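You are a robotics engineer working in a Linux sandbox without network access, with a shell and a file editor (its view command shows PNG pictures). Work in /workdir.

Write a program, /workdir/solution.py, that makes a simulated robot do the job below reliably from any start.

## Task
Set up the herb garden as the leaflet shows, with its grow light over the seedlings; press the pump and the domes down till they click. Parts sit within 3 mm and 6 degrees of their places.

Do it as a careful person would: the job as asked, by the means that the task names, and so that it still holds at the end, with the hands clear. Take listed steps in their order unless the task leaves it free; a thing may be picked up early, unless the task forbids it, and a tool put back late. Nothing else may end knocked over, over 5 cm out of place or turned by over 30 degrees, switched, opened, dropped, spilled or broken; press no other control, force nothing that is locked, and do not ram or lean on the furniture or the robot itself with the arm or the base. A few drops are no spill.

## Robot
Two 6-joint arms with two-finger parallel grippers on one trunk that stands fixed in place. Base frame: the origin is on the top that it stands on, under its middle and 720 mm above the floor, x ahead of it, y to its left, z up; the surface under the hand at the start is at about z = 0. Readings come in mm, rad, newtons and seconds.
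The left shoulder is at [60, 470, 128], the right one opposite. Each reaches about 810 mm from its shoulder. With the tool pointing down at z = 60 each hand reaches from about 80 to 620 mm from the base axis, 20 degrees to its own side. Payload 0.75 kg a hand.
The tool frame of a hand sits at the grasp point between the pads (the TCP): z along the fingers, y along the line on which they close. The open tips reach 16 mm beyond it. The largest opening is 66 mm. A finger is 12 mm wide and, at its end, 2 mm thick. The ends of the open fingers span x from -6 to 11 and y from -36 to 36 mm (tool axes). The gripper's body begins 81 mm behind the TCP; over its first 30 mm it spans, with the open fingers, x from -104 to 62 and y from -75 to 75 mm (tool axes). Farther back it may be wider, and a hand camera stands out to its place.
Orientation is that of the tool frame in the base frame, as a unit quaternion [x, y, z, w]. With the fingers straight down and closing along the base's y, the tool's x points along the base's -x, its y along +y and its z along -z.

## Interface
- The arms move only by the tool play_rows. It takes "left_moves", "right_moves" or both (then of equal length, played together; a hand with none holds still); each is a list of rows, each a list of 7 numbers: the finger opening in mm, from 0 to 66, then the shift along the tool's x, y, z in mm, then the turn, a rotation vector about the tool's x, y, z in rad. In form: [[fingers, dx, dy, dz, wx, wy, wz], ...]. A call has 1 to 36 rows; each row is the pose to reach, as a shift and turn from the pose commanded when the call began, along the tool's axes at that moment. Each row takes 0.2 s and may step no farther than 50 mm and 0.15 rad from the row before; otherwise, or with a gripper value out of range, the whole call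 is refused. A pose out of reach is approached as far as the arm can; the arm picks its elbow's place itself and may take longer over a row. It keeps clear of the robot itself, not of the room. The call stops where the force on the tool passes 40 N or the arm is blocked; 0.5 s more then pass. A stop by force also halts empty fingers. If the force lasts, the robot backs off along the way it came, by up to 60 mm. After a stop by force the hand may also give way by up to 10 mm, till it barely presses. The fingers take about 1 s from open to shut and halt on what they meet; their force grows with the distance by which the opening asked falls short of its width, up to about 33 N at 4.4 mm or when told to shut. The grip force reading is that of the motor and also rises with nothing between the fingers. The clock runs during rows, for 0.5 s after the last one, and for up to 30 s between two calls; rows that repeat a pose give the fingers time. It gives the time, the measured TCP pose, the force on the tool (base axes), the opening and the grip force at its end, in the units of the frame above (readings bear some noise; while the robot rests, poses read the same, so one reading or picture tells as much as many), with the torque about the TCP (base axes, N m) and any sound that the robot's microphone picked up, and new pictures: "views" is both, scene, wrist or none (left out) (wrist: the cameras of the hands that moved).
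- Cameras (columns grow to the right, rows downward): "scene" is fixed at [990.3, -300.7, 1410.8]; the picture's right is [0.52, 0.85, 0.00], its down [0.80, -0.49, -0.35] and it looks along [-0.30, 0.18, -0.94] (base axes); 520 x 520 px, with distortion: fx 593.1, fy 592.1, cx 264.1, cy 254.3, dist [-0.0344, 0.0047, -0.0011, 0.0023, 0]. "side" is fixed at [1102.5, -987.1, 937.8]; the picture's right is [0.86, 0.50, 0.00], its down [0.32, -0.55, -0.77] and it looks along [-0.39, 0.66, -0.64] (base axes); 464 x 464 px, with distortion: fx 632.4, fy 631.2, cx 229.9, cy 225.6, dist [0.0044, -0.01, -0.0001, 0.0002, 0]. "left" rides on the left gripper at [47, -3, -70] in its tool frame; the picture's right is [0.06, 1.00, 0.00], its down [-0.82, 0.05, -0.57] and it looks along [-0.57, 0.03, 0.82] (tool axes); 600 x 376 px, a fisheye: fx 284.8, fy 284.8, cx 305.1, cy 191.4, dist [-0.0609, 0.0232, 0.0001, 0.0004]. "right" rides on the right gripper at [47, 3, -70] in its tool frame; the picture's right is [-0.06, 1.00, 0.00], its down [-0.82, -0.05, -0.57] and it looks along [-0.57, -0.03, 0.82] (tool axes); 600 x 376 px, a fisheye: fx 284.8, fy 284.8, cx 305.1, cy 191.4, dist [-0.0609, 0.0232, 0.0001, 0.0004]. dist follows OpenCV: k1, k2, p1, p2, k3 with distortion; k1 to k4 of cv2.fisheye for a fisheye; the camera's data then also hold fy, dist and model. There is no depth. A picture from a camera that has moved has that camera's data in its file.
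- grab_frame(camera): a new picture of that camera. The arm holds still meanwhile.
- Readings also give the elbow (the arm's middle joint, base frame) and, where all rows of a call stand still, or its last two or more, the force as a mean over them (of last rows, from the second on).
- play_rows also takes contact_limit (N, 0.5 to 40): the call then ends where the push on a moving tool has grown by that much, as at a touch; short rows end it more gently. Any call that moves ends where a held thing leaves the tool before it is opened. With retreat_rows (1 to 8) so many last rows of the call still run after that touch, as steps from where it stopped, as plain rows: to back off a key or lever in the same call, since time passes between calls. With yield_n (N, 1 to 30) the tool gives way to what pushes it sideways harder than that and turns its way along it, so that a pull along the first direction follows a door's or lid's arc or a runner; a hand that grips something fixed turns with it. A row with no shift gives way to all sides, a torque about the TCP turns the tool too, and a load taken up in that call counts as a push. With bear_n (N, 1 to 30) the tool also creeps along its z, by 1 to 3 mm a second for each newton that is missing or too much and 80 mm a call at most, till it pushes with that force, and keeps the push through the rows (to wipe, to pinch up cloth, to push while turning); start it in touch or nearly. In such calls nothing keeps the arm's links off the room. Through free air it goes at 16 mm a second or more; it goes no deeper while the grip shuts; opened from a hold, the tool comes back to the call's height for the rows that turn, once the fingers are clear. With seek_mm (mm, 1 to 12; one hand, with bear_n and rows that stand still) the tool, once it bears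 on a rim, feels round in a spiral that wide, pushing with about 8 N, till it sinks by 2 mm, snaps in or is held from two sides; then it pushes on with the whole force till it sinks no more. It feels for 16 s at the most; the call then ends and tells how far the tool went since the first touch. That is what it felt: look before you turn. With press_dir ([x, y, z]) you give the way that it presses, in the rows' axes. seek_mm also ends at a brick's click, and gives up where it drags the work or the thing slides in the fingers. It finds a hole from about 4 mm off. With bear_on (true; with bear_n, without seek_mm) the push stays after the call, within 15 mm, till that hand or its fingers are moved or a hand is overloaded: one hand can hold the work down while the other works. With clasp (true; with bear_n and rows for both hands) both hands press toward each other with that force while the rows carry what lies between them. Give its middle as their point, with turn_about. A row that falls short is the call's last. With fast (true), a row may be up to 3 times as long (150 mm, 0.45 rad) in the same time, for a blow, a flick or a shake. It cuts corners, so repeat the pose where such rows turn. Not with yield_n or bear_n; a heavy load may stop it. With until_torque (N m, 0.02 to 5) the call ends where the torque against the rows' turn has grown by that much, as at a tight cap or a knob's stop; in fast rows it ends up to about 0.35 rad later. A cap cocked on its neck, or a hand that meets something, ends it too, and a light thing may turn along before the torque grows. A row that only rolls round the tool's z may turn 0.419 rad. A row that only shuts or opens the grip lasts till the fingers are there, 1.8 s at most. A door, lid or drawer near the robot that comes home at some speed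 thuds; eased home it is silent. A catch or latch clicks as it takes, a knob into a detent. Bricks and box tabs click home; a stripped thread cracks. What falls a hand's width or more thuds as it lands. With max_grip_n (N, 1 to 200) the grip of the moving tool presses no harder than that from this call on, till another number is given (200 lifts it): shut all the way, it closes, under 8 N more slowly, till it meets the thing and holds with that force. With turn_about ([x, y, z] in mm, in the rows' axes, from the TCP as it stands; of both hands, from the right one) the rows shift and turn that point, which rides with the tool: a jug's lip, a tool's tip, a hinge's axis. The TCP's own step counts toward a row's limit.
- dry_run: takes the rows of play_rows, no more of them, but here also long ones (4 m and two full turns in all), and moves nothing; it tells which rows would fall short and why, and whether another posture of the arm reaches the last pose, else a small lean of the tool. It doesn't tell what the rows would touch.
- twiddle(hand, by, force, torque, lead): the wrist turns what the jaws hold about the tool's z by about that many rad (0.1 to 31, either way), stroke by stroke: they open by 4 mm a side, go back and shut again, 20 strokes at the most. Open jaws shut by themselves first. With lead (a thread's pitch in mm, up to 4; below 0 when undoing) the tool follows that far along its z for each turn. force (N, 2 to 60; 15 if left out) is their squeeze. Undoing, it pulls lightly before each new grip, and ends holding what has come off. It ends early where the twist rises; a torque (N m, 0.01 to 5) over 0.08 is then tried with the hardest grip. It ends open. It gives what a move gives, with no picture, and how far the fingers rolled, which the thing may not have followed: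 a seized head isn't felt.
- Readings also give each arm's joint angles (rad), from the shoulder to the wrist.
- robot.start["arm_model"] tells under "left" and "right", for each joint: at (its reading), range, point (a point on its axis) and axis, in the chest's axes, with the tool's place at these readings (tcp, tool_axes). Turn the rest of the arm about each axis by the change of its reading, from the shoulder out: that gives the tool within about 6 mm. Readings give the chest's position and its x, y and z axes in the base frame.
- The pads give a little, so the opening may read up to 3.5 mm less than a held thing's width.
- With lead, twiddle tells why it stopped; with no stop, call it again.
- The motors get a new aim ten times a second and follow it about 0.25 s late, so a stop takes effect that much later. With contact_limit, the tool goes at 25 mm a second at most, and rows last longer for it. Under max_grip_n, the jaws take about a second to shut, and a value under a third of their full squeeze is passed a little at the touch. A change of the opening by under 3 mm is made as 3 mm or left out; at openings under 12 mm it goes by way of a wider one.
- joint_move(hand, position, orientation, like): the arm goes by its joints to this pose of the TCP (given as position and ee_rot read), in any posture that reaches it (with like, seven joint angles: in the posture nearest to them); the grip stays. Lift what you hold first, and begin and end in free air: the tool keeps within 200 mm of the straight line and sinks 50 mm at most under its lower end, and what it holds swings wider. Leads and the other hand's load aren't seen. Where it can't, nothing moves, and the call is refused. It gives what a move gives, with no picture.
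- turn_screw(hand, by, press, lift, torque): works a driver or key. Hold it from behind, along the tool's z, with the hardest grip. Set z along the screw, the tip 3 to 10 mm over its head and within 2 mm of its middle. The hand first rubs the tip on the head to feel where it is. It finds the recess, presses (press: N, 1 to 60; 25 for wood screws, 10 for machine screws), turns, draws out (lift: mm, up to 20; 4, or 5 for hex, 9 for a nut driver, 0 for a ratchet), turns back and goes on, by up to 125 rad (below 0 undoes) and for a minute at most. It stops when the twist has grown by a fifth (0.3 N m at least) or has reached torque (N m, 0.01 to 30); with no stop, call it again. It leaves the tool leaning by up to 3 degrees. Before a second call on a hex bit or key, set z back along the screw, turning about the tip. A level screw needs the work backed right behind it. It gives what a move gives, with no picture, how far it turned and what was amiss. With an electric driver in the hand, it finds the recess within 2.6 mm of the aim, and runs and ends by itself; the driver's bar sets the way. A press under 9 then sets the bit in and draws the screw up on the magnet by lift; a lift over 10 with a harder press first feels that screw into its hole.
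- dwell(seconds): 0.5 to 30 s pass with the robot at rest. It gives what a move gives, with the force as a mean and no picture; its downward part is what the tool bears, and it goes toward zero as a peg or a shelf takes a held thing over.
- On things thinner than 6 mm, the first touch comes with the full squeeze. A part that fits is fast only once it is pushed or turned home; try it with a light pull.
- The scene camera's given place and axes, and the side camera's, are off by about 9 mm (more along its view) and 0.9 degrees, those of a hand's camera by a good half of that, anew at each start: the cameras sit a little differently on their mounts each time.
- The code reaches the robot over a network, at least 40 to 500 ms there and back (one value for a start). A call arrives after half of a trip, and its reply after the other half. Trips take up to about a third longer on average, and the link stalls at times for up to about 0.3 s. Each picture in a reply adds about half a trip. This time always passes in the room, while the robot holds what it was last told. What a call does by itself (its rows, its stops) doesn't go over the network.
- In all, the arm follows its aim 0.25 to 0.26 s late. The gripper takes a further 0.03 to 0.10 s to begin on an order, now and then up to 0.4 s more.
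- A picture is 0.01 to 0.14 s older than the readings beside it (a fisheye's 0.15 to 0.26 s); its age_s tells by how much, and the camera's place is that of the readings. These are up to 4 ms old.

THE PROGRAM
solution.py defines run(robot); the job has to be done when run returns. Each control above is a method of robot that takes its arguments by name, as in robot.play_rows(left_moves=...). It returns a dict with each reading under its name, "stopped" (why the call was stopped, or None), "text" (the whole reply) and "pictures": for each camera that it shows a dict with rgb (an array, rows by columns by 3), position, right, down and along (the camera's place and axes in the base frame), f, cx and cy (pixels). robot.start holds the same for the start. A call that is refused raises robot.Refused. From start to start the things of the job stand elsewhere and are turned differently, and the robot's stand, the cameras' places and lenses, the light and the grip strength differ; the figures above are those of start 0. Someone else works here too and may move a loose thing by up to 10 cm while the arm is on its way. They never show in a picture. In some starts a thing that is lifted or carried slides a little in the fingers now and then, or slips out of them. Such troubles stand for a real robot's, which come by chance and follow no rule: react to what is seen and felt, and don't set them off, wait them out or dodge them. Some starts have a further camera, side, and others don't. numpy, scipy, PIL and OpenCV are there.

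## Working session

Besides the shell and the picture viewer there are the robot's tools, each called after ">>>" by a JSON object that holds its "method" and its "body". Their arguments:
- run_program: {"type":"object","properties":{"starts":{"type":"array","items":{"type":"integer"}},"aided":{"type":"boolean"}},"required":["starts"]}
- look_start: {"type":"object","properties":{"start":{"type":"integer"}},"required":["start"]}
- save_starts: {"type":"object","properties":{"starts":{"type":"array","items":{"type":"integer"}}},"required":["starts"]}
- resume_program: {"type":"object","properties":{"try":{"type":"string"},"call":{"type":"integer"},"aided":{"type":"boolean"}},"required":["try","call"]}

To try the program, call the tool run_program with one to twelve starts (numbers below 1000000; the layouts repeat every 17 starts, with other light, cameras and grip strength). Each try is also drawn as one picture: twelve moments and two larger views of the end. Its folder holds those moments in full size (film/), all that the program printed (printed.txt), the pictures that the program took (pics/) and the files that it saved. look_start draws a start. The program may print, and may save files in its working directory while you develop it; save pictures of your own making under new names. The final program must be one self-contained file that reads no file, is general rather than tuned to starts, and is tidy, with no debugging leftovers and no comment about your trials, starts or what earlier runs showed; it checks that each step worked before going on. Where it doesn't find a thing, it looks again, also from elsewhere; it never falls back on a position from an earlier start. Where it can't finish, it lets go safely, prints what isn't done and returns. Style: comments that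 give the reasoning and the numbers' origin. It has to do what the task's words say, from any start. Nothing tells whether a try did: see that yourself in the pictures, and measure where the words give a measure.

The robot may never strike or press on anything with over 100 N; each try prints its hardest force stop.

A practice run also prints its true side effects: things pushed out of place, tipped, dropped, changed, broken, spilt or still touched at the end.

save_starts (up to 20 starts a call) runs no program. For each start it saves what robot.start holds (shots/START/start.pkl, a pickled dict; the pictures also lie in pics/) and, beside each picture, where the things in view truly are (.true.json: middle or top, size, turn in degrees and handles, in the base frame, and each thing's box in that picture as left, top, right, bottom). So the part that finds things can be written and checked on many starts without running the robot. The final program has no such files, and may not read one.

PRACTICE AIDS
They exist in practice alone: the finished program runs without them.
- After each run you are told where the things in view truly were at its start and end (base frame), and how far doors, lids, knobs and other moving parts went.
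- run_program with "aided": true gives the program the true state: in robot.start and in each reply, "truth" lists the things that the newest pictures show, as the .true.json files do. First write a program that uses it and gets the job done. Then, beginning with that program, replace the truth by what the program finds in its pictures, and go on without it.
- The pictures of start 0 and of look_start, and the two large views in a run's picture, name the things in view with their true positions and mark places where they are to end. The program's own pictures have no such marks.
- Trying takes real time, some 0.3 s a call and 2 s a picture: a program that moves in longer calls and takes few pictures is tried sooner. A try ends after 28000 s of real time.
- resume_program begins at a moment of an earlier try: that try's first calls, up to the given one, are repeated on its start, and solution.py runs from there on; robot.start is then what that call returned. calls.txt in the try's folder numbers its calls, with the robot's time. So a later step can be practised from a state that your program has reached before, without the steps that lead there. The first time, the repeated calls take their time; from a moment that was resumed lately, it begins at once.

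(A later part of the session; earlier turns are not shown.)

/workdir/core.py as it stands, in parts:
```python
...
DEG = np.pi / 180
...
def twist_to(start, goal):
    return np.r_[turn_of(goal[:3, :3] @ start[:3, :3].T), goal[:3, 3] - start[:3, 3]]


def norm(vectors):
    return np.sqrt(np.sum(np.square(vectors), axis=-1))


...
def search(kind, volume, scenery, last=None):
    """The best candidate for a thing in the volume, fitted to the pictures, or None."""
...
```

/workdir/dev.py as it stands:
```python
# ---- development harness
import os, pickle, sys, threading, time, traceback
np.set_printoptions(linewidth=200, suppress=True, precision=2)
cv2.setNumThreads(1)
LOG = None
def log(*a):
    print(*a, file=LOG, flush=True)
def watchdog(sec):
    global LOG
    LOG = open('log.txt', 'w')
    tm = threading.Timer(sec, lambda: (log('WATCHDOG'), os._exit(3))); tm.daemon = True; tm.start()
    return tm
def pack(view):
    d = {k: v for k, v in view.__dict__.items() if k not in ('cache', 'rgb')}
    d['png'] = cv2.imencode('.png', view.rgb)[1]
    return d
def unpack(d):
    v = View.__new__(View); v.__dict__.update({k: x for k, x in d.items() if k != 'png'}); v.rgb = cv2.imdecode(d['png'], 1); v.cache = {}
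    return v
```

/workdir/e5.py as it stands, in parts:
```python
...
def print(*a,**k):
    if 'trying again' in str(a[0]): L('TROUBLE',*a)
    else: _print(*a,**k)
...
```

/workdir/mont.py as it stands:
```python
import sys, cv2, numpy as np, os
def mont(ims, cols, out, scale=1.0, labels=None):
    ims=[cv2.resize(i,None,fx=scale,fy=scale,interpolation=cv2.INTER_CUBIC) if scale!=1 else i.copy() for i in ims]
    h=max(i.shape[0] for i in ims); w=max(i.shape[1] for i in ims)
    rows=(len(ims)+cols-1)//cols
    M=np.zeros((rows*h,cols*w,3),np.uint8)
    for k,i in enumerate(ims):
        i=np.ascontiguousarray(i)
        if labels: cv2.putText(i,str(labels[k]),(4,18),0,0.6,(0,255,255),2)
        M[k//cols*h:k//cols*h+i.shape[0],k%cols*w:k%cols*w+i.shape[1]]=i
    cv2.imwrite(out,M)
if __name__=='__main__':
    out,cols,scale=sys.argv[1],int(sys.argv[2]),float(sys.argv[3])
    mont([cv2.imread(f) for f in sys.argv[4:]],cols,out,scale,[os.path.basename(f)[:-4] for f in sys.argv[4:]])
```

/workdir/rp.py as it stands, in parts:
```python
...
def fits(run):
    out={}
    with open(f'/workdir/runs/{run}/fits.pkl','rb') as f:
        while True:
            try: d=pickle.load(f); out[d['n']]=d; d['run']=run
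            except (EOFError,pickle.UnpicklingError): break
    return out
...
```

View /workdir/view/m.png

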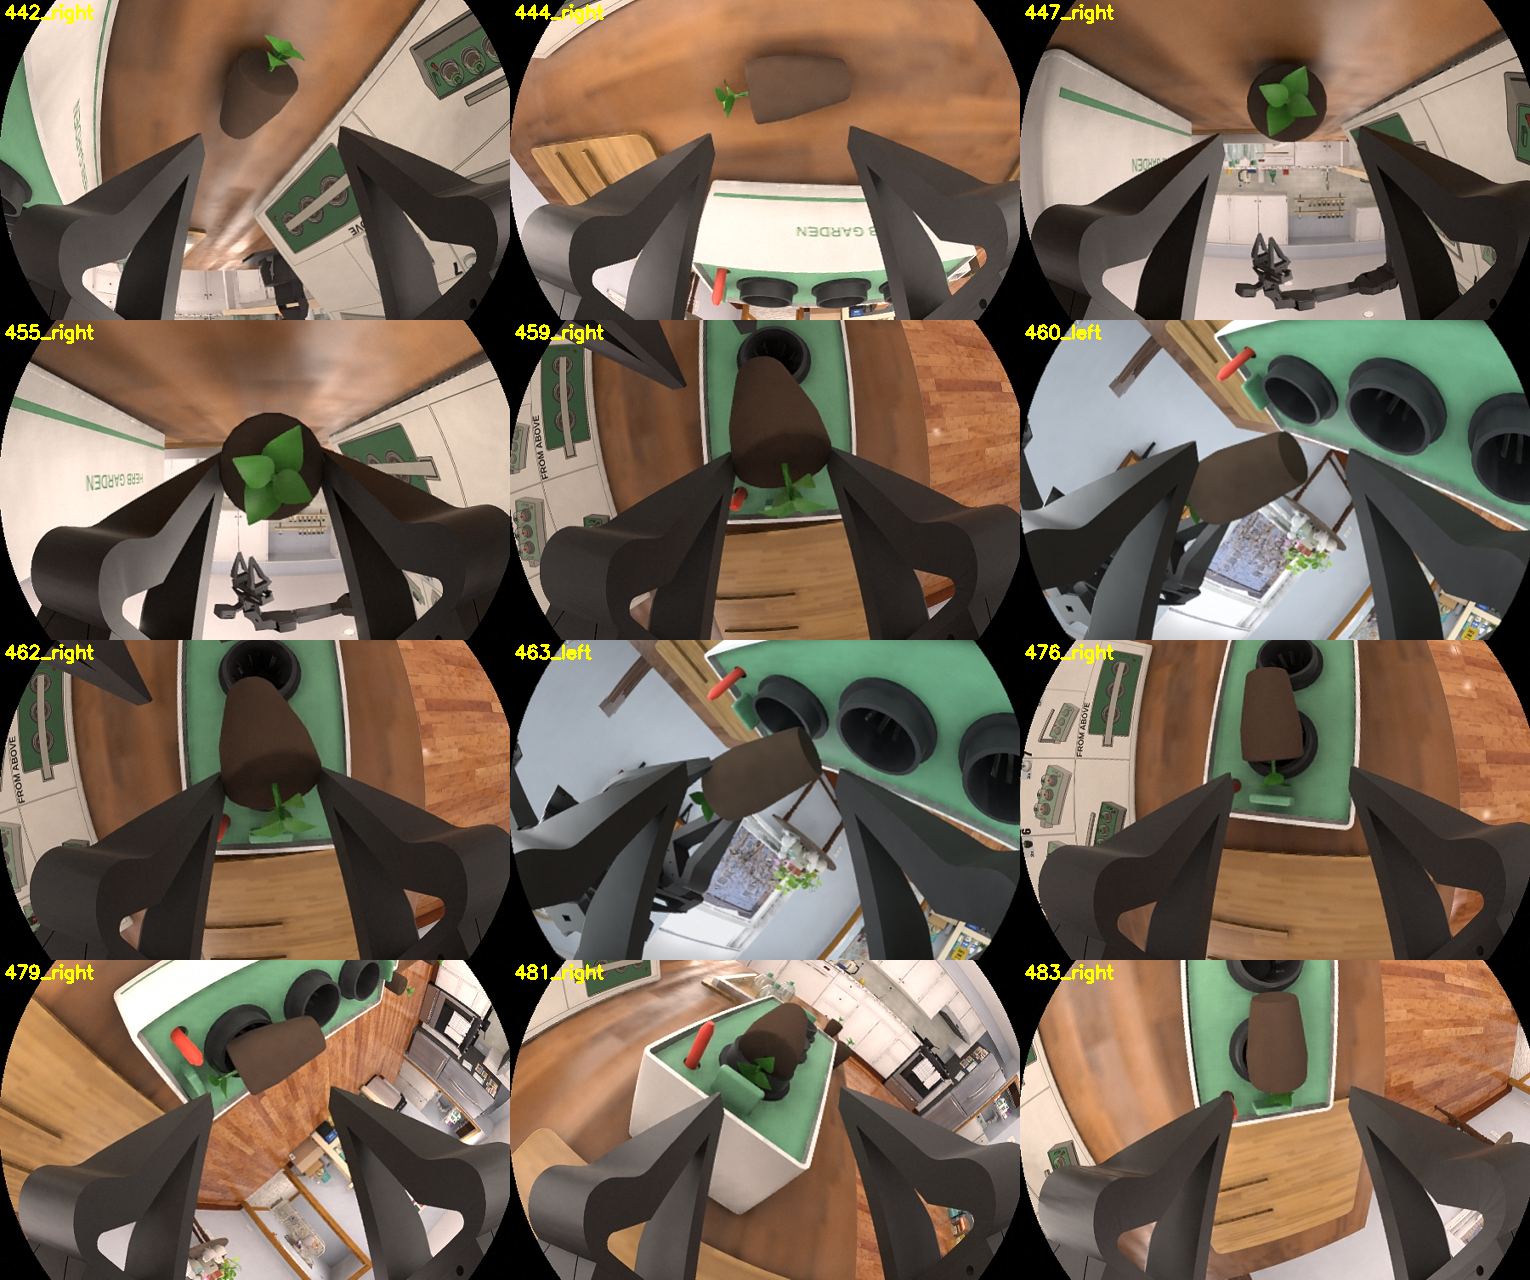

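```bash
cd /workdir; cat src/60* src/20*; cat rp.py; cat runs/028_start2039/pics/459_right.json
```

```text
# ------------------------------------------------------------------ vision

def ramp(value, zero, one):
    return np.clip((value - zero) / (one - zero), 0, 1)


def likeness(colour, tint):
    """How much (0 to 1) tints look like a colour. A tint is log(red / green), log(blue / green) and
    the brightness over that of the table, whose wood reads about (0.25, -0.31, 1)."""
    red, blue, bright = tint[..., 0], tint[..., 1], tint[..., 2]
    warm = red - blue
    grey = ramp(warm, 0.26, 0.1) * ramp(red, -0.26, -0.16) * ramp(blue, 0.35, 0.2)
    if colour == "dark":
        return grey * ramp(bright, 1.15, 0.85)
    if colour == "white":
        return grey * ramp(bright, 0.7, 1.1)
    if colour == "glass":
        return ramp(warm, 0.42, 0.22) * ramp(red, -0.26, -0.16) * ramp(bright, 0.7, 1.1)
    if colour == "peat":
        return ramp(warm, 0.08, 0.2) * ramp(warm, 0.6, 0.42) * ramp(bright, 0.9, 0.62)
    if colour == "mint":
        return ramp(red, -0.12, -0.26) * ramp(blue, -0.46, -0.34) * ramp(blue, 0.02, -0.07)
    if colour == "leaf":
        return ramp(red, -0.12, -0.3) * ramp(blue, -0.32, -0.48)
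    if colour == "red":
        return ramp(red, 0.42, 0.7)
    if colour == "blue":
        return ramp(blue, 0.18, 0.36) * ramp(red, -0.1, -0.25)
    if colour == "paper":               # with all its print, it is anything but wood
        return ramp(warm, 0.4, 0.25)
    return np.full(red.shape, 0.5)      # bare metal mirrors whatever is near


def tints(view):
    """The picture's tints, less the camera's colour cast; the wood in view sets the exposure."""
    if "tints" not in view.cache:
        logs = np.log(cv2.GaussianBlur(view.rgb.astype(np.float32), (0, 0), 0.7) + 6)
        tint = np.stack([logs[..., 0] - logs[..., 1], logs[..., 2] - logs[..., 1], np.exp(logs[..., 1])], -1)
        some = tint[::6, ::6].reshape(-1, 3)
        wood = some[(some[:, 0] > 0.1) & (some[:, 0] < 0.45) & (some[:, 1] < -0.15)]
        tint[..., :2] -= view.cast
        tint[..., 2] /= np.clip(np.median(wood[:, 2]), 80, 150) if len(wood) > 100 else 115
        view.cache["tints"] = tint
    return view.cache["tints"]


def colour_cast(views):
    """The tint of the white things on the table: the tank, the leaflet and the light."""
    white = []
    for view in views:
        pixels = np.mgrid[4:view.rgb.shape[1]:4, 4:view.rgb.shape[0]:4].reshape(2, -1).T
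        on_table = (view.rays(pixels)[:, 2] < -0.5) & (view.at_height(pixels, 0)[:, 0] < 680)
        colours = view.rgb[pixels[on_table, 1], pixels[on_table, 0]] + 6.0
        colours = colours[(colours[:, 1] > 140) & (colours.max(1) < 255)]
        white.append(np.log(colours[:, [0, 2]] / colours[:, 1:2]))
    white, cast = np.vstack(white), np.zeros(2)
    for within in (0.2, 0.15, 0.1, 0.07):
        near = norm(white - cast) < within
        cast = np.median(white[near], 0) if near.sum() > 50 else cast
    return cast


def free_pixels(view):
    """Where the picture shows neither a hand nor the black beyond the fisheye's circle."""
    if "free" not in view.cache:
        pixels = np.mgrid[2:view.rgb.shape[0]:4, 2:view.rgb.shape[1]:4][::-1].transpose(1, 2, 0)
        rays = view.rays(pixels.reshape(-1, 2))
        free = (rays @ view.pose[:3, 2] > 0.57) & ~hidden(view.place, view.place + 600 * rays, view.cover)
        free = cv2.erode(free.reshape(pixels.shape[:2]).astype(np.uint8), np.ones((5, 5), np.uint8))
        view.cache["free"] = cv2.resize(free, view.rgb.shape[1::-1], interpolation=cv2.INTER_NEAREST)
    return view.cache["free"]


def sample(image, pixels):
    flat = pixels.reshape(-1, pixels.shape[-2], 2).astype(np.float32)
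    values = cv2.remap(image, flat, None, cv2.INTER_LINEAR, borderMode=cv2.BORDER_REPLICATE)
    return values.reshape(pixels.shape[:-1] + image.shape[2:])


def in_picture(view, points, border=4):
    seen = local(view.pose, points)
    pixels = view.pixels_of(seen)
    inside = ((pixels > border) & (pixels < np.array(view.rgb.shape[1::-1]) - border - 1)).all(-1)
    return inside & (seen[..., 2] > 0.57 * norm(seen))      # the fisheye's circle ends at about 58 degrees


def hidden(eye, points, things):
    """Which points the things hide from the eye."""
    result = np.zeros(len(points), bool)
    for thing in things:
        near = thing.in_sight_lines(eye, points) & ~result
        if near.any():
            entry = thing.shape.crossings(local(thing.pose, eye), local(thing.pose, points[near])).min(1)
            result[near] = (1 - entry) * norm(points[near] - eye) > 2
    return result


def contour(shape, frame, view, others):
    """The visible points of a shape's edges: their places, the directions across them (outward),
    their colours, and whether the same colour lies beyond."""
    eye = local(frame, view.place)
    edges = shape.edges
    sight = unit(eye - edges[:, :3])
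    facing_a, facing_b = np.sum(edges[:, 6:9] * sight, 1), np.sum(edges[:, 9:12] * sight, 1)
    crease = (np.minimum(facing_a, facing_b) > 0.15) & (edges[:, 15] == 0) & (edges[:, 12] < 1)
    chosen = np.flatnonzero(((facing_a > 0) != (facing_b > 0)) | crease)
    edges, sight, crease = edges[chosen], sight[chosen], crease[chosen]
    out = np.cross(edges[:, 3:6], sight)
    usable = norm(out) > 0.3
    out = unit(out) * np.sign(np.sum(out * (edges[:, 6:9] + edges[:, 9:12]), 1))[:, None]
    points = edges[:, :3] + out * edges[:, 12:13]
    entry = shape.crossings(eye, points + out * np.where(crease, 0, 1.0)[:, None])
    entry[edges[:, 14:15] == np.arange(entry.shape[1])] = np.inf
    usable &= (entry.min(1) - 1) * norm(points - eye) > np.where(crease, -1.5, 0.5)
    alike = crease | (np.isfinite(entry.min(1)) & (np.array(shape.colours)[entry.argmin(1)] == edges[:, 13]))
    points, out = apply(frame, points), out @ frame[:3, :3].T
    usable &= in_picture(view, points)
    margin = out * (3 * norm(points - view.place) / view.focal[0])[:, None]
    for probe in (points + margin, points - margin):
        usable[usable] = ~hidden(view.place, probe[usable], others)
    return points[usable], out[usable], edges[usable, 13].astype(int), alike[usable]


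def edge_offsets(view, points, out, colours, alike, reach):
    """How far outward (mm) of each contour point the picture's edge lies, the size of a pixel there,
    and how clear (0 to 1) the edge is. The search goes so many mm either way."""
    pixel = norm(points - view.place) / view.focal[0]
    span = max(2.5, reach / np.median(pixel))
    step = max(0.5, span / 16)
    offsets = np.arange(-round((span + 2) / step), round((span + 2) / step) + 1) * step
    tint = sample(tints(view), view.project(points[:, None] + out[:, None] * (pixel[:, None] * offsets)[..., None]))
    like = np.zeros(tint.shape[:2])
    for colour in set(colours):
        like[colours == colour] = likeness(COLOURS[colour], tint[colours == colour])
    root = np.sqrt(tint[..., 2:]) * np.exp(0.5 * np.concatenate([tint[..., :2], 0 * tint[..., :1]], -1))
    gap = max(1, round(1.75 / step))
    slope = norm(np.gradient(root, axis=1))[:, gap:-gap] / step
    inside, outside = like[:, :-2 * gap], like[:, 2 * gap:]
    fitting = np.where(alike[:, None], 0.4 * np.maximum(inside, outside), inside * (1 - 0.7 * outside))
    clear = slope / (slope + 0.04) * fitting
    peak = (slope[:, 1:-1] >= slope[:, :-2]) & (slope[:, 1:-1] > slope[:, 2:])
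    offsets = offsets[gap:-gap]
    score = clear[:, 1:-1] * peak * np.exp(-0.5 * (offsets[1:-1] / span) ** 2)
    rows, best = np.arange(len(points)), score.argmax(1) + 1
    before, at, after = slope[rows, best - 1], slope[rows, best], slope[rows, best + 1]
    fine = np.clip(0.5 * (before - after) / np.minimum(before - 2 * at + after, -1e-9), -0.5, 0.5)
    return (offsets[best] + fine * step) * pixel, pixel, clear[rows, best] * (score.max(1) > 0)


class Freedom:
    """How far things may move together in a fit: turns about the pivot's axes (degrees), then shifts along them.
    With an anchor, that counts from this pose of the first thing, so that fit after fit can't drift off."""

    def __init__(self, things, pivot, spread, anchor=None):
        self.things, self.pivot = list(things), pivot
        self.spread = np.array(spread) * ([DEG] * 3 + [1] * 3)
        back = np.eye(4) if anchor is None else inverse(pivot) @ anchor @ inverse(things[0].pose) @ pivot
        self.home = twist_to(np.eye(4), back)


def screens(thing, view, scenery):
    return [other for other in scenery + view.cover if other.original is not thing]


def fit(freedoms, views, scenery, reaches, slack=0.7):
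    """Move things until their edges lie on those in the pictures, seeking so far (mm) in each round.
    Each camera may give way by its slack (mm), so that what one picture shows keeps its relative place.
    Leaves each thing's support, and gives the poses to which the cameras gave way."""
    things = {thing: thing.pose for freedom in freedoms for thing in freedom.things}
    pivots = [freedom.pivot for freedom in freedoms] + [view.pose for view in views]
    # The last unknowns are how much fatter each thing looks in each picture: blur moves outlines by a third of a pixel.
    spread = np.concatenate([freedom.spread for freedom in freedoms]
                            + [give * np.array([0.003] * 3 + [1] * 3) for give in np.broadcast_to(slack, len(views))]
                            + [np.full(len(things) * len(views), 0.3)])
    state, home = np.zeros((2, len(spread)))
    home[:6 * len(freedoms)] = np.ravel([freedom.home for freedom in freedoms])
    columns = {thing: [k for k, freedom in enumerate(freedoms) if thing in freedom.things] for thing in things}
    for reach in reaches:
        slopes, found = [np.zeros((0, len(state)))], [np.zeros((0, 6))]
        for (k, thing), (i, view) in itertools.product(enumerate(things), enumerate(views)):
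            points, out, colours, alike = contour(thing.shape, thing.pose, view, screens(thing, view, scenery))
            if len(points) < 3:
                continue
            slope = np.zeros((len(points), len(state)))
            for column in columns[thing] + [len(freedoms) + i]:
                across = out @ pivots[column][:3, :3] * (1 if column < len(freedoms) else -1)
                slope[:, 6 * column:6 * column + 6] = np.c_[np.cross(local(pivots[column], points), across), across]
            offset, pixel, clear = edge_offsets(view, points, out, colours, alike, reach)
            fat = 6 * len(pivots) + k * len(views) + i
            slope[:, fat] = pixel * ~alike
            slopes.append(slope)
            found.append(np.c_[offset - slope[:, fat] * state[fat], pixel, clear, alike, np.tile([k, i], (len(points), 1))])
        slopes, (offset, pixel, clear, alike, thing_of, view_of) = np.vstack(slopes), np.vstack(found).T
        change = np.zeros(len(state))
        for width in (0.8, 0.5, 0.35):
            # Neighbouring edge points share their errors, so each counts as a third.
            weight = clear / 3 / (pixel ** 2 + 0.1) / (1 + ((offset - slopes @ change) / np.maximum(width * reach, 0.6 * pixel)) ** 2)
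            change = np.linalg.solve(slopes.T @ (slopes * weight[:, None]) + np.diag(spread ** -2.0),
                                     slopes.T @ (weight * offset) + (home - state) / spread ** 2)
        state += change
        moved = [pivot @ twisted(np.eye(4), twist) for pivot, twist in zip(pivots, state[:6 * len(pivots)].reshape(-1, 6))]
        for thing, start in things.items():
            thing.pose = start
            for column in columns[thing][::-1]:
                thing.pose = moved[column] @ inverse(pivots[column]) @ thing.pose
        for view, camera in zip(views, moved[len(freedoms):]):
            view.pose = camera
    for view, camera in zip(views, pivots[len(freedoms):]):
        view.pose = camera
    good = np.minimum(clear / 0.25, 1) * np.exp(-0.5 * ((offset - slopes @ change) / np.hypot(0.8, pixel)) ** 2)
    for k, thing in enumerate(things):
        outline = (thing_of == k) & (alike == 0)
        thing.shown, thing.support = outline.sum(), good[outline].sum() / (outline.sum() + 5)
        thing.supports = [(good[outline & (view_of == i)].sum() + 5) / ((outline & (view_of == i)).sum() + 5) for i in range(len(views))]
    return moved[len(freedoms):]


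# ----------------------------------------------------------------- cameras

class View:
    """One picture with its lens and the camera's pose (axes: right, down, along)."""

    def __init__(self, name, picture):
        self.name = name
        self.rgb = picture["rgb"]
        self.focal = np.array([picture["f"], picture.get("fy", picture["f"])])
        self.centre = np.array([picture["cx"], picture["cy"]])
        self.dist = np.r_[picture.get("dist", []), np.zeros(5)]
        self.fisheye = picture.get("model") == "fisheye"
        axes = np.array([picture["right"], picture["down"], picture["along"]]).T
        self.pose = pose(picture["position"], Rotation.from_matrix(axes).as_matrix())
        self.q = None          # the arm's joint readings
        self.cover = []        # the hands and what they held, which hide things in this picture
        self.cast = np.zeros(2)
        self.cache = {}

    @property
    def place(self):
        return self.pose[:3, 3]

    def _stretch(self, angle):
        k, square = self.dist, angle * angle
        return 1 + square * (k[0] + square * (k[1] + square * (k[2] + square * k[3])))

    def pixels_of(self, seen):
        """Pixels of points given in the camera's axes."""
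        if self.fisheye:
            radius = norm(seen[..., :2]) + 1e-9
            angle = np.arctan2(radius, seen[..., 2])
            return seen[..., :2] * (angle * self._stretch(angle) / radius)[..., None] * self.focal + self.centre
        k = self.dist
        depth = np.maximum(seen[..., 2], 1e-6)
        x, y = np.clip(seen[..., 0] / depth, -2, 2), np.clip(seen[..., 1] / depth, -2, 2)
        square = x * x + y * y
        gain = 1 + square * (k[0] + square * (k[1] + square * k[4]))
        return np.stack([x * gain + 2 * k[2] * x * y + k[3] * (square + 2 * x * x),
                         y * gain + k[2] * (square + 2 * y * y) + 2 * k[3] * x * y], -1) * self.focal + self.centre

    def project(self, points):
        return self.pixels_of(local(self.pose, points))

    def bearings(self, pixels):
        """Unit rays through pixels, in the camera's axes."""
        flat = (np.asarray(pixels, float) - self.centre) / self.focal
        if self.fisheye:
            radius = norm(flat) + 1e-9
            angle = radius
            for _ in range(8):
                angle = radius / self._stretch(angle)
            return np.concatenate([flat * (np.sin(angle) / radius)[..., None], np.cos(angle)[..., None]], -1)
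        ray = np.concatenate([flat, np.ones(flat.shape[:-1] + (1,))], -1)
        for _ in range(6):
            ray[..., :2] += flat - (self.pixels_of(ray) - self.centre) / self.focal
        return unit(ray)

    def rays(self, pixels):
        return self.bearings(pixels) @ self.pose[:3, :3].T

    def at_height(self, pixels, height):
        rays = self.rays(pixels)
        return self.place + rays * ((height - self.place[2]) / rays[..., 2])[..., None]
"""replay helpers for fits.pkl"""
from dv import *
def fits(run):
    out={}
    with open(f'/workdir/runs/{run}/fits.pkl','rb') as f:
        while True:
            try: d=pickle.load(f); out[d['n']]=d; d['run']=run
            except (EOFError,pickle.UnpicklingError): break
    return out
def scene(d,after=True):
    TH={i:Thing(k,b if after else a) for i,(k,a,b) in d['things'].items()}
    V=[]
    for vd in d['views']:
        v=View.__new__(View); v.__dict__.update({k:x for k,x in vd.items() if k!='cover'}); v.cache={}
        v.rgb=cv2.imread(f"/workdir/runs/{d['run']}/v/{v.n}.png")[...,::-1].copy()
        v.cover=[Thing(k,p,hand_shape(*key) if key else LINK if k=='link' else None,TH.get(i)) for k,p,key,i in vd['cover']]
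        V.append(v)
    S=[TH[i] for i in d['scenery']]
    FR=[]
    for ids,piv,sp in d['freedoms']:
        f=Freedom([TH[i] for i in ids],piv,[1]*6); f.spread=sp; FR.append(f)
    return V,S,FR
def show(d,after=True,scale=1.5,cams=True,box=None):
    V,S,FR=scene(d,after); ims=[]
    for v,c in zip(V,d['cams']):
        if after and cams: v.pose=c
        im=cv2.resize(bgr(v),None,fx=scale,fy=scale,interpolation=cv2.INTER_CUBIC)
        for t in {t for f in FR for t in f.things}:
            p,_,_,al=contour(t.shape,t.pose,v,screens(t,v,S))
            for u,a in zip((v.project(p)+.5)*scale-.5,al): cv2.circle(im,tuple(np.round(u*16).astype(int)),14,(255,0,255) if a else (0,0,255),-1,cv2.LINE_AA,4)
        if box: im=im[int(box[1]*scale):int(box[3]*scale),int(box[0]*scale):int(box[2]*scale)].copy()
        cv2.putText(im,'#%d v%d'%(d['n'],v.n),(4,16),0,.5,(0,255,255)); ims.append(im)
    return ims
import json,glob
def checkpoint(run,k):
    C=pickle.load(open(f'/workdir/runs/{run}/cp{k}.pkl','rb')); G=Gardener.__new__(Gardener); G.__dict__.update(C['G'])
    for t in G.things:
        if t.kind in SHAPES: t.shape=SHAPES[t.kind]
    return G
def recorded(run,G,lo,hi,opening=66):
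    V=[]
    ns=sorted(int(f[:-4]) for f in os.listdir(f'/workdir/runs/{run}/v')); fs=[f for f in sorted(glob.glob(f'/workdir/runs/{run}/pics/*.json'),key=lambda f:int(os.path.basename(f).split('_')[0])) if '/000_' not in f]
    for n,f in zip(ns,fs):
        side=os.path.basename(f)[:-5].split('_')[1]
        if lo<=int(n)<=hi:
            assert np.abs(cv2.imread(f[:-4]+'png').astype(int)-cv2.imread(f'/workdir/runs/{run}/v/{n}.png')).mean()<3
            p=json.load(open(f)); p['rgb']=cv2.imread(f[:-4]+'png')[...,::-1].copy(); v=View(side,p); A=G.arms[side]; v.n=int(n)
            v.q=joints_for(side,v.pose@inverse(A.mount)); v.cover=[Thing('fingers',np.eye(4),hand_shape(opening,False))]; A.locate(v); V.append(v)
    return V
{"position": [489.2, -38.7, 261.5], "right": [0.9792, -0.203, -0.0004], "down": [-0.1978, -0.9543, 0.2241], "along": [-0.0458, -0.2194, -0.9746], "f": 284.8, "cx": 305.1, "cy": 191.4, "fy": 284.8, "dist": [-0.0609, 0.0232, 0.0001, 0.0004], "model": "fisheye", "age_s": 0.233}
```

```bash
cd /workdir && cat src/65*; ls runs | tr '\n' ' '; df -h . | tail -1
```

```text
# ------------------------------------------------------------------ search
# A point inside a thing shows the thing's colour in every picture, while other points do so only
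# in some. So the mean likeness over all pictures fills a volume in which the shapes can be sought.

VOXEL = np.array([5.0, 5.0, 7.0])


@functools.cache
def template(kind, rest):
    """Points in and round a resting thing, with the colour to test and the weight of each."""
    shape, frame = SHAPES[kind], resting(kind, RESTS[kind][rest], np.zeros(3))
    corners = apply(frame, shape.corners)
    low, high = corners.min(0) - [16, 16, -1.5], np.minimum(corners.max(0) + [16, 16, 0], [999, 999, 95])
    points = np.random.default_rng(0).uniform(low, high, (30000, 3))
    own = local(frame, points)
    depths = np.maximum.reduceat(own @ shape.planes[:, :3].T + shape.planes[:, 3], shape.starts, axis=1)
    colours = np.array(shape.colours)[depths.argmin(1)]
    colours[colours == COLOURS.index("metal")] = COLOURS.index("white")      # from above it mirrors the ceiling
    hull = ConvexHull(shape.corners).equations
    inside = depths.min(1) < 0
    outside = (depths.min(1) > 5) & (depths.min(1) < 16) & (((own @ hull[:, :3].T + hull[:, 3]).max(1) > 5) | (kind == "light"))
    if kind == "leaflet":       # only the sheet counts, and its ends tell as much as its long foot
        before = own @ unit([1, 0, LEAFLET_LEAN])
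        inside &= before > -10
        outside &= (before > -10) & ((np.abs(own[:, 1]) > 213) | (np.arange(len(own)) % 16 == 0))
    chosen, weights = [], []
    for colour in np.unique(colours[inside]):
        # A small piece of a rare colour tells more than its size would have it.
        piece = np.flatnonzero(inside & (colours == colour))
        chosen += list(piece[:100])
        weights += [len(piece) ** 0.3 / len(piece[:100])] * len(piece[:100])
    rim = np.flatnonzero(outside)[:130]
    return (points[np.r_[chosen, rim]], colours[np.r_[chosen, rim]],
            np.r_[np.array(weights) / np.sum(weights), np.full(len(rim), -0.8 / len(rim))])


class Volume:
    """How much each colour fills the space over a part of the table."""

    def __init__(self, views, low, high, base):
        self.views, self.base = views, base
        self.low = np.r_[low, base + VOXEL[2] / 2]
        size = np.r_[np.ceil((np.array(high) - low) / VOXEL[:2]), 14].astype(int)
        self.points = (self.low + np.indices(size).reshape(3, -1).T * VOXEL).astype(np.float32)
        filled = np.zeros((len(COLOURS), len(self.points)), np.float32)
        count = np.full(len(self.points), 0.3, np.float32)
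        for view in views:
            seen = local(view.pose, self.points)
            index = np.flatnonzero(seen[:, 2] > 0.57 * norm(seen))
            column, row = np.round(view.pixels_of(seen[index])).astype(int).T
            inside = np.flatnonzero((column >= 0) & (row >= 0) & (column < view.rgb.shape[1]) & (row < view.rgb.shape[0]))
            inside = inside[free_pixels(view)[row[inside], column[inside]] > 0]
            index, tint = index[inside], tints(view)[row[inside], column[inside]]
            weight = np.minimum(300 / norm(seen[index]), 1.3) ** 2
            count[index] += weight
            for k, colour in enumerate(COLOURS[:-1]):
                filled[k, index] += weight * likeness(colour, tint)
        for shoulder in SHOULDER.values():      # the arms' dark feet are no parts
            filled[:, norm(self.points[:, :2] - shoulder[:2]) < 150] = 0
        self.filled = (filled / count).reshape(-1, *size)
        self.filled[COLOURS.index("paper")] **= 4       # so vague a colour counts only where all pictures agree

    def take_out(self, thing):
        """What a known thing explains can't be another."""
        own = local(thing.pose, self.points)
        filled = self.filled.reshape(len(COLOURS), -1)
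        taken = np.flatnonzero(((own > thing.low - 5) & (own < thing.high + 5)).all(1))
        if thing.kind == "tank":        # the space between its walls looks white from all sides
            filled[np.ix_([COLOURS.index("white"), COLOURS.index("paper")], taken)] = 0
        colours = np.arange(len(COLOURS)) if thing.kind == "leaflet" else np.r_[thing.shape.colours, COLOURS.index("paper")]
        filled[np.ix_(np.unique(colours), taken[thing.shape.distance(own[taken]) < 5])] = 0

    def guesses(self, kind, last):
        """Poses in which the shape fits best, with their scores, best first. If the thing's last pose is given, places
        more than 110 mm from it count for less, and a tank is taken to be turned much the same way."""
        margin = int(Thing(kind, np.eye(4)).radius / VOXEL[0]) + 6
        length, width, height = self.filled.shape[1:]
        padded = {colour: np.pad(self.filled[colour].transpose(2, 0, 1), ((0, 0), (margin,) * 2, (margin,) * 2))
                  for colour in np.unique(template(kind, 0)[1])}
        found, prior = [], np.zeros((length, width), np.float32)
        if last is not None:
            centre = apply(last, Thing(kind, last).middle)
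            prior -= 0.002 * np.maximum(norm(self.points[::height, :2] - centre[:2]) - 110, 0).reshape(length, width)
        if kind == "leaflet":       # it stands behind the work, and would else be taken for the tank
            prior -= 0.002 * np.maximum(self.points[::height, 0] - 250, 0).reshape(length, width)
        for rest, axes in enumerate(RESTS[kind]):
            points, colours, weights = template(kind, rest)
            turns = 1 if kind in ROUND and abs(axes[2, 2]) > 0.99 else 72 if margin > 20 else 18
            yaws = np.arange(turns) * 2 * np.pi / turns
            if kind == "leaflet":       # it stands with its back to the trunk
                yaws = np.arange(-25, 26, 5) * DEG
            elif "tank" in kind and last is not None:
                yaws = np.arctan2(last[1, 0], last[0, 0]) + np.arange(-15, 16, 5) * DEG
            for yaw in yaws:
                cells = np.round(points @ rot_z(yaw).T / VOXEL - [0, 0, 0.5]).astype(int) + [margin, margin, 0]
                score = prior.copy()
                for (i, j, k), colour, weight in zip(cells, colours, weights.astype(np.float32)):
                    score += weight * padded[colour][min(k, height - 1), i:i + length, j:j + width]
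                for _ in range(3):      # something else of its colours may well fit better than the thing itself
                    i, j = np.unravel_index(score.argmax(), score.shape)
                    place = np.r_[self.low[:2] + (i, j) * VOXEL[:2], self.base]
                    found.append((float(score[i, j]), resting(kind, rot_z(yaw) @ axes, place)))
                    score[max(i - margin, 0):i + margin, max(j - margin, 0):j + margin] = -9
        return sorted(found, key=lambda guess: -guess[0])


def turn_between(kind, a, b):
    """The angle between two poses of a thing, as far as its symmetry lets it show."""
    if kind in ROUND:
        return angle_between(a[:3, 2], b[:3, 2])
    twins = [b, b @ pose(axes=rot_z(np.pi))] if kind == "pump" else [b]
    return min(norm(twist_to(a, twin)[:3]) for twin in twins)


def best_views(thing, views, scenery, most):
    """The views that show the most of a thing, from the closest."""
    worth = [len(contour(thing.shape, thing.pose, view, screens(thing, view, scenery))[0]) / norm(thing.centre - view.place) for view in views]
    return [views[i] for i in np.argsort(worth)[::-1][:most] if worth[i] > 0]


def presence(thing, views, scenery):
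    """How much the pictures show the thing's own colours where it is thought to be; None if they don't show that place."""
    points, colours, weights = template(thing.kind, 0)
    inside = weights > 0
    points = apply(thing.pose @ inverse(resting(thing.kind, RESTS[thing.kind][0], np.zeros(3))), points[inside])
    colours, weights, shown, total = colours[inside], weights[inside], 0.0, 0.0
    for view in views:
        seen = in_picture(view, points) & (norm(points - view.place) < 450)
        seen[seen] = ~hidden(view.place, points[seen], screens(thing, view, scenery))
        if seen.any():
            tint = sample(tints(view), view.project(points[seen])[None])[0]
            shown += sum((weights[seen] * likeness(COLOURS[colour], tint))[colours[seen] == colour].sum() for colour in set(colours))
            total += weights[seen].sum()
    return shown / total if total > 0.5 else None


def deck_mark(frame, view, others):
    """How well a picture shows the deck's small hole where a pose has it: above 0 if it does."""
    angles = np.arange(12) * np.pi / 6
    ring = np.c_[np.cos(angles), np.sin(angles), 0 * angles]
    points = apply(frame, np.vstack([TUBE + 1.5 * ring + 2 * Z, TUBE + 10 * ring + 4 * Z]))
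    if angle_between(view.place - points[0], frame[:3, 2]) > 1 or not in_picture(view, points).all() or hidden(view.place, points, others).any():
        return 0.0
    mint = likeness("mint", sample(tints(view), view.project(points)[None])[0])
    return np.median(mint[12:]) * (0.6 - mint[:12].mean())


def pump_mark(frame, view, others):
    """The same for the pump's blue outlet, which its body hides from below."""
    points = apply(frame, [(x, y, 28.5) for x in (-2, 0, 2) for y in (-2, 0, 2)])
    if angle_between(view.place - points[4], frame[:3, 2]) > 1.6 or not in_picture(view, points).all() or hidden(view.place, points, others).any():
        return 0.0
    return likeness("blue", sample(tints(view), view.project(points)[None])[0]).max() - 0.3


# Parts whose outline is the same after a half turn: that turn, and the mark that tells the two apart.
LOOK_ALIKES = {"deck": (pose(axes=rot_z(np.pi)), deck_mark), "pump": (pose(23.3 * Z, OVER), pump_mark)}


def set_way_round(thing, views, scenery):
    """Turn a part the way that the pictures show its mark. Tells whether that is the other way."""
    if thing.kind not in LOOK_ALIKES:
        return False
    half_turn, mark = LOOK_ALIKES[thing.kind]
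    votes = [sum(mark(frame, view, screens(thing, view, scenery)) * min(220 / norm(thing.centre - view.place), 1) ** 2 for view in views)
             for frame in (thing.pose, thing.pose @ half_turn)]
    if votes[1] < votes[0] + 0.15:
        return False
    thing.pose = thing.pose @ half_turn
    return True


def candidate(kind, frame, views, scenery):
    """A thing fitted to the pictures from a guess at its pose. Its support is void unless its colours show there too."""
    thing = Thing(kind, frame)
    closest = best_views(thing, views, scenery, 5)
    tilt = {"tank": 0.3, "closed tank": 0.3, "leaflet": 0.3, "deck": 4, "light": 3}.get(kind, 12)
    wide = 4 if kind == "leaflet" else 2 if "tank" in kind else 1
    fit([Freedom([thing], pose(thing.centre), [tilt, tilt, 10, 6 * wide, 6 * wide, 4])], closest, scenery, np.geomspace(9 * wide, 1.5, 6 + wide), 1.2)
    if set_way_round(thing, views, scenery):
        fit([Freedom([thing], pose(thing.centre), [2] * 6)], closest, scenery, (3, 2, 1.5), 1.2)
    thing.support *= (presence(thing, closest, scenery) or 0) > (0.25 if "tank" in kind else 0.4)      # shade greys the tank's white
    return thing


def search(kind, volume, scenery, last=None):
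    """The best candidate for a thing in the volume, fitted to the pictures, or None."""
    guesses = volume.guesses(kind, last)
    least = max(0.12 if last is None else 0.03, 0.65 * guesses[0][0])
    starts = []
    for score, frame in sorted(guesses, key=lambda guess: guess[1][2, 2] < 0.99):       # upright is always tried
        twin = any(turn_between(kind, frame, other) < 0.6 and norm(frame[:3, 3] - other[:3, 3]) < 40 for _, other in starts)
        if score > least and not twin and len(starts) < 12:
            starts.append((score, frame))
    if kind in BALANCE or "tank" in kind:       # a long edge can catch on its own shadow, so the best are also begun a little aside
        starts += [(score, shifted(frame, rot_z(angle) @ (11, 0, 0))) for score, frame in starts[:2] for angle in np.arange(6) * np.pi / 3]
    best, best_merit = None, 0.0
    for score, frame in starts:
        thing = candidate(kind, frame, volume.views, scenery)
        if thing.support > (0.4 if kind == "dome" else 0.5) and thing.support + 0.5 * score > best_merit:
            best, best_merit = thing, thing.support + 0.5 * score
        if best and best.support > 0.8:
            break
    return best
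002_start0 003_start13 003_start3 003_start7 003_start9 004_start7 005_start0 005_start16 006_start0 006_start2 006_start5 006_start9 007_start0 008_start0 009_start0 009_start10 009_start16 009_start5 010_start0 010_start2 010_start5 010_start9 011_start0 011_start10 011_start16 011_start2 011_start5 011_start9 012_start0 012_start14 012_start16 012_start2 012_start5 012_start6 012_start7 012_start9 013_start1 013_start10 013_start11 013_start12 013_start13 013_start15 013_start16 013_start3 013_start4 013_start7 013_start8 014_start1 014_start10 014_start15 014_start16 014_start4 014_start7 015_start4 016_start102 016_start105 016_start108 016_start110 016_start113 016_start116 017_start1005 017_start1006 017_start1009 017_start1011 017_start1015 017_start1019 018_start1003 018_start1004 018_start1007 018_start1008 018_start1010 018_start1012 020_start1008 021_start1013 021_start1014 021_start1016 021_start1017 021_start1018 021_start1024 021_start1025 022_start2000 022_start2001 022_start2002 022_start2003 022_start2004 022_start2005 022_start2006 023_start2007 023_start2008 023_start2009 023_start2010 023_start2011 023_start2012 023_start2013 024_start2014 024_start2015 024_start2016 024_start2017 024_start2018 024_start2019 024_start2020 025_start2010 026_start2021 026_start2022 026_start2023 026_start2024 026_start2025 026_start2026 026_start2027 027_start2028 027_start2029 027_start2030 027_start2031 027_start2032 027_start2033 027_start2034 028_start2035 028_start2036 028_start2037 028_start2038 028_start2039 028_start2040 028_start2041 /dev/vda        252G   14G   68G  18% /
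```

```bash
cd /workdir && grep -n "######## step 7" -A45 runs/026_start2022/log.txt | cut -c1-220 | head -70
```

```text
404: 605 1164 ######## step 7 seedling cpu 54
405- 605 1164 =plan [L [[-10.    0.   50.5] 38.20] [[334.2   6.7  12.9] None]]
406- 605 1164 lift L seedling[646.8 487.9  20.3] [[-10.    0.   50.5] 38.20]
407- 611 1179   fit#215 [609, 611] seedling 0.82[0.9 0.9] d[ 1.6  0.2 -0.8] r[-0.3 -0.7 -0.6]
408- 613 1186   fit#216 [609, 611, 613] seedling 0.83[0.9 0.9 0.9] d[0.  0.  0.2] r[-0.4 -0.1 -0.1]
409- 623 1202  =grip opening 36.8 lean 9 camup -0.2 at [ 0.  0. 48.]
410- 625 1204  fit#217 [625] seedling 0.81[0.9] d[ 0.7  0.3 -0.8] r[-0.   0.7 -0.4]
411- 625 1204 set_down L [334.2   6.7  12.9]
412- 626 1207    REPLY stopped in row 6 (left hand): the held thing left the tool; the commanded pose is now the measured one ['stopped in row 6 (left hand): the held thing left the tool; the commanded pose is now the me
413- 626 1207  !! set_down Stopped('stopped in row 6 (left hand): the held thing left the tool; the commanded pose is now the measured one')
414- 626 1207 TROUBLE stopped in row 6 (left hand): the held thing left the tool; the commanded pose is now the measured one; trying again
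415- 626 1207 recover seedling[653.  435.7 136.5] [68.  0. 43.] False
416- 628 1210  find_again seedling[652.6 435.2 136.4]
417- 637 1234   search seedling [623. 472.  23.] 0.82 up 0.29
418- 637 1234 =plan [L [[-8.5 -2.3 53.3] 38.20] None]
419- 637 1234 lift L seedling[622.6 471.9  23.1] [[-8.5 -2.3 53.3] 38.20]
420- 641 1243  fit#218 [639, 641] tank 0.70[0.9 0.6] d[-0.3 -0.1 -0.7] r[ 0.2 -0.   0.2]
421- 646 1256   fit#219 [644, 646] seedling 0.74[0.8 0.8] d[-0.4  0.3  0.5] r[-0.5  1.1  0. ]
422- 648 1261   fit#220 [644, 646, 648] seedling 0.78[0.8 0.8 0.9] d[-0.1  0.3 -0.2] r[-0.1 -0.1 -0.1]
423- 653 1270  =grip opening 36.4 lean 31 camup -0.4 at [ 0.  0. 48.]
424- 655 1272  fit#221 [655] seedling 0.74[0.9] d[ 0.2  0.  -0.2] r[ 0.  -0.9  0.4]
425- 655 1272 insert L [68.  0. 43.]
426- 658 1286  =watch 1
427- 659 1286   fit#222 [659] tank 0.79[1.] d[-0.  -1.1  0.2] r[-0.   0.  -0.1] | seedling 0.74[0.9] d[-0.2  0.  -1.4] r[ 0.1 -0.1  0. ]
428- 660 1286   fit#223 [660] tank 0.69[0.8] d[ 0. -0. -0.] r[-0. -0.  0.]
429- 660 1286   fit#224 [659, 660] tank 0.80[1.  0.8] d[-0.   0.1 -0.2] r[ 0.   0.1 -0. ] | seedling 0.89[0.9 1. ] d[-0.1 -0.1  0.7] r[-0.6 -0.4 -0. ]
430- 660 1286  =sight off [ 1.1  0.8 87.1] tilt [-0.7 -1.2  0.3] w 36.4 slip [-0.5 -0.4 -1.1]
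431- 662 1289   fit#225 [662] tank 0.85[1.] d[0.3 0.1 0.3] r[-0.  -0.1  0. ] | seedling 0.73[0.9] d[-0.1  0.2 -0.6] r[0.5 0.4 0. ]
432- 663 1289   fit#226 [663] tank 0.71[0.9] d[-0. -0. -0.] r[-0.  0.  0.]
433- 663 1289   fit#227 [662, 663] tank 0.85[1.  0.9] d[ 0.   0.  -0.1] r[-0.  0. -0.] | seedling 0.88[0.9 1. ] d[-0.  -0.1  0.6] r[ 0.  -0.2 -0. ]
434- 663 1289  =sight off [ 0.2  0.3 69.3] tilt [0.2 0.2 0. ] w 36.4 slip [-0.7  0.1 -1. ]
435- 671 1303  =lower True [-1.1  1.4 -2.9]
436- 679 1318 fit#228 [677, 679] tank 0.90[1. 1.] d[-0.1  0.2 -0.3] r[-0.1 -0.  -0.1] | seedling 0.80[1.  0.9] d[-0.   1.3  0.9] r[-0.5 -0.1 -0.1]
437- 679 1318 FINAL seedling [-1.   0.1]
438- 679 1318 =sits True off [-0.2  0.7  1.1] tilt [-0.3 -0.3 -0. ] 
439- 679 1318 ######## step 8 seedling cpu 60
440- 679 1318 =plan [L [[-2.7  0.7 57.9] 38.20] None]
441- 679 1318 lift L seedling[627.4 258.8  37.5] [[-2.7  0.7 57.9] 38.20]
442- 684 1332   fit#229 [682, 684] seedling 0.91[0.9 1. ] d[0.6 0.1 0.1] r[ 0.1 -0.2 -0.3]
443- 686 1335   fit#230 [682, 684, 686] seedling 0.93[0.9 1.  1. ] d[-0.1  0.1 -0.4] r[ 0.1 -0.1 -0.9]
444- 693 1347  =grip opening 36.8 lean 30 camup -0.5 at [-0.  0. 48.]
445- 695 1349  fit#231 [695] seedling 0.89[1.] d[ 0.4  0.1 -0.4] r[ 0.  -0.4  0. ]
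446- 695 1349 insert L [ 0.  0. 43.]
447- 697 1358  =watch 1
448- 698 1358   fit#232 [698] tank 0.86[1.] d[ 0.   0.5 -0.6] r[0. 0. 0.] | seedling 0.87[1.] d[-0.1  0.   0.1] r[0.4 0.5 0. ]
449- 699 1358   fit#233 [699] tank 0.86[0.9] d[ 0. -0. -0.] r[-0. -0. -0.]
```

```bash
cd /workdir && cat dv.py | head -30; cat > /tmp/s1.py <<'E'
from rp import *
import collections
runs=sorted(os.path.basename(r) for r in glob.glob('/workdir/runs/0[12]*') if int(os.path.basename(r)[:3]) in (17,18,21,22,23,26))
import re
S=collections.defaultdict(list)
for r in runs:
    F=fits(r); lines={}
    for l in open(f'/workdir/runs/{r}/log.txt'):
        m=re.search(r'fit#(\d+) (\[[^\]]*\]) (.*)',l)
        if m: lines[int(m[1])]=m[3]
    for n,d in F.items():
        if len(d['views'])!=1 or np.ravel(d['slack'])[0]>0.02: continue
        for ids,piv,sp in d['freedoms']:
            if len(ids)==1 and abs(sp[4]-0.5)<1e-9 and abs(sp[5]-3)<1e-9:
                kind,a,b=d['things'][ids[0]]
                m=re.search(kind+r' (\d\.\d\d)\[',lines.get(n,''))
                if m: S[kind].append((float(m[1]),norm(twist_to(a,b)[:3])/DEG,r,n))
for k,v in S.items():
    s=np.array([x[0] for x in v]); t=np.array([x[1] for x in v])
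    print(k,len(v),'support pct',np.percentile(s,[0,1,5,25,50,95]).round(2),'turn',np.percentile(t,[50,95,99,100]).round(1))
    print('   low',[(x[0],x[2][:3]+x[2][9:],x[3]) for x in sorted(v)[:6]])
    print('   turn',[(round(x[1],1),x[0],x[2][:3]+x[2][9:],x[3]) for x in sorted(v,key=lambda x:-x[1])[:5]])
pickle.dump(dict(S),open('/tmp/S.pkl','wb'))
E
./py /tmp/s1.py
```

```text
from core import *
exec(open('/workdir/dev.py').read())
from mont import mont
def load(run):
    D=pickle.load(open(f'/workdir/runs/{run}/data.pkl','rb')); D['views']=[unpack(d) for d in D['shots']]; return D
def bgr(v): return np.ascontiguousarray(v.rgb[...,::-1])
def plane(v,F,x0,x1,y0,y1,res,grid=10,label=True):
    """picture warped onto the xy plane of frame F; x right, y up"""
    xs=np.arange(x0,x1,1/res); ys=np.arange(y1,y0,-1/res); G=np.stack([*np.meshgrid(xs,ys),np.zeros((len(ys),len(xs)))],-1)
    p=v.project(apply(F,G)).astype(np.float32); im=cv2.remap(bgr(v),p[...,0],p[...,1],cv2.INTER_CUBIC)
    if grid:
        o=im.copy()
        for x in np.arange(np.ceil(x0/grid)*grid,x1,grid):
            u=int(round((x-x0)*res)); o[:,min(u,o.shape[1]-1)]=(255,255,0)
            if label: cv2.putText(im,'%g'%x,(u+1,im.shape[0]-3),0,.35,(0,255,255)); cv2.putText(o,'%g'%x,(u+1,im.shape[0]-3),0,.35,(0,255,255))
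        for y in np.arange(np.ceil(y0/grid)*grid,y1,grid):
            u=int(round((y1-y)*res)); o[min(u,o.shape[0]-1)]=(255,255,0)
            if label: cv2.putText(im,'%g'%y,(1,u-2),0,.35,(0,255,255)); cv2.putText(o,'%g'%y,(1,u-2),0,.35,(0,255,255))
        im=cv2.addWeighted(im,.7,o,.3,0)
    return im
def zoom(v,P,size=45,out=380,up=Z,gamma=1):
    """virtual pinhole view centred on P"""
    a=unit(v.place-P); r=unit(np.cross(up,a)); im=plane(v,pose(P,np.array([r,np.cross(a,r),a]).T),-size,size,-size,size,out/2/size,0)
    return (255*(im/255.)**gamma).astype(np.uint8)
def T(D,name): return [t for t in D['truth'] if name in t['name']]
def relocate(D,E):
    for v in D['views']:
        v.cover=[]; v.cast=np.array([-.05,0])
        if v.name in SIDES:
            v.tool=forward(v.name,v.q+E[v.name][:6]); v.pose=v.tool@twisted(D['mounts'][v.name],E[v.name][6:])Traceback (most recent call last):
  File "/tmp/s1.py", line 7, in <module>
    F=fits(r); lines={}
  File "/workdir/rp.py", line 5, in fits
    with open(f'/workdir/runs/{run}/fits.pkl','rb') as f:
         ~~~~^^^^^^^^^^^^^^^^^^^^^^^^^^^^^^^^^^^^^^
FileNotFoundError: [Errno 2] No such file or directory: '/workdir/runs/018_start1007/fits.pkl'
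```

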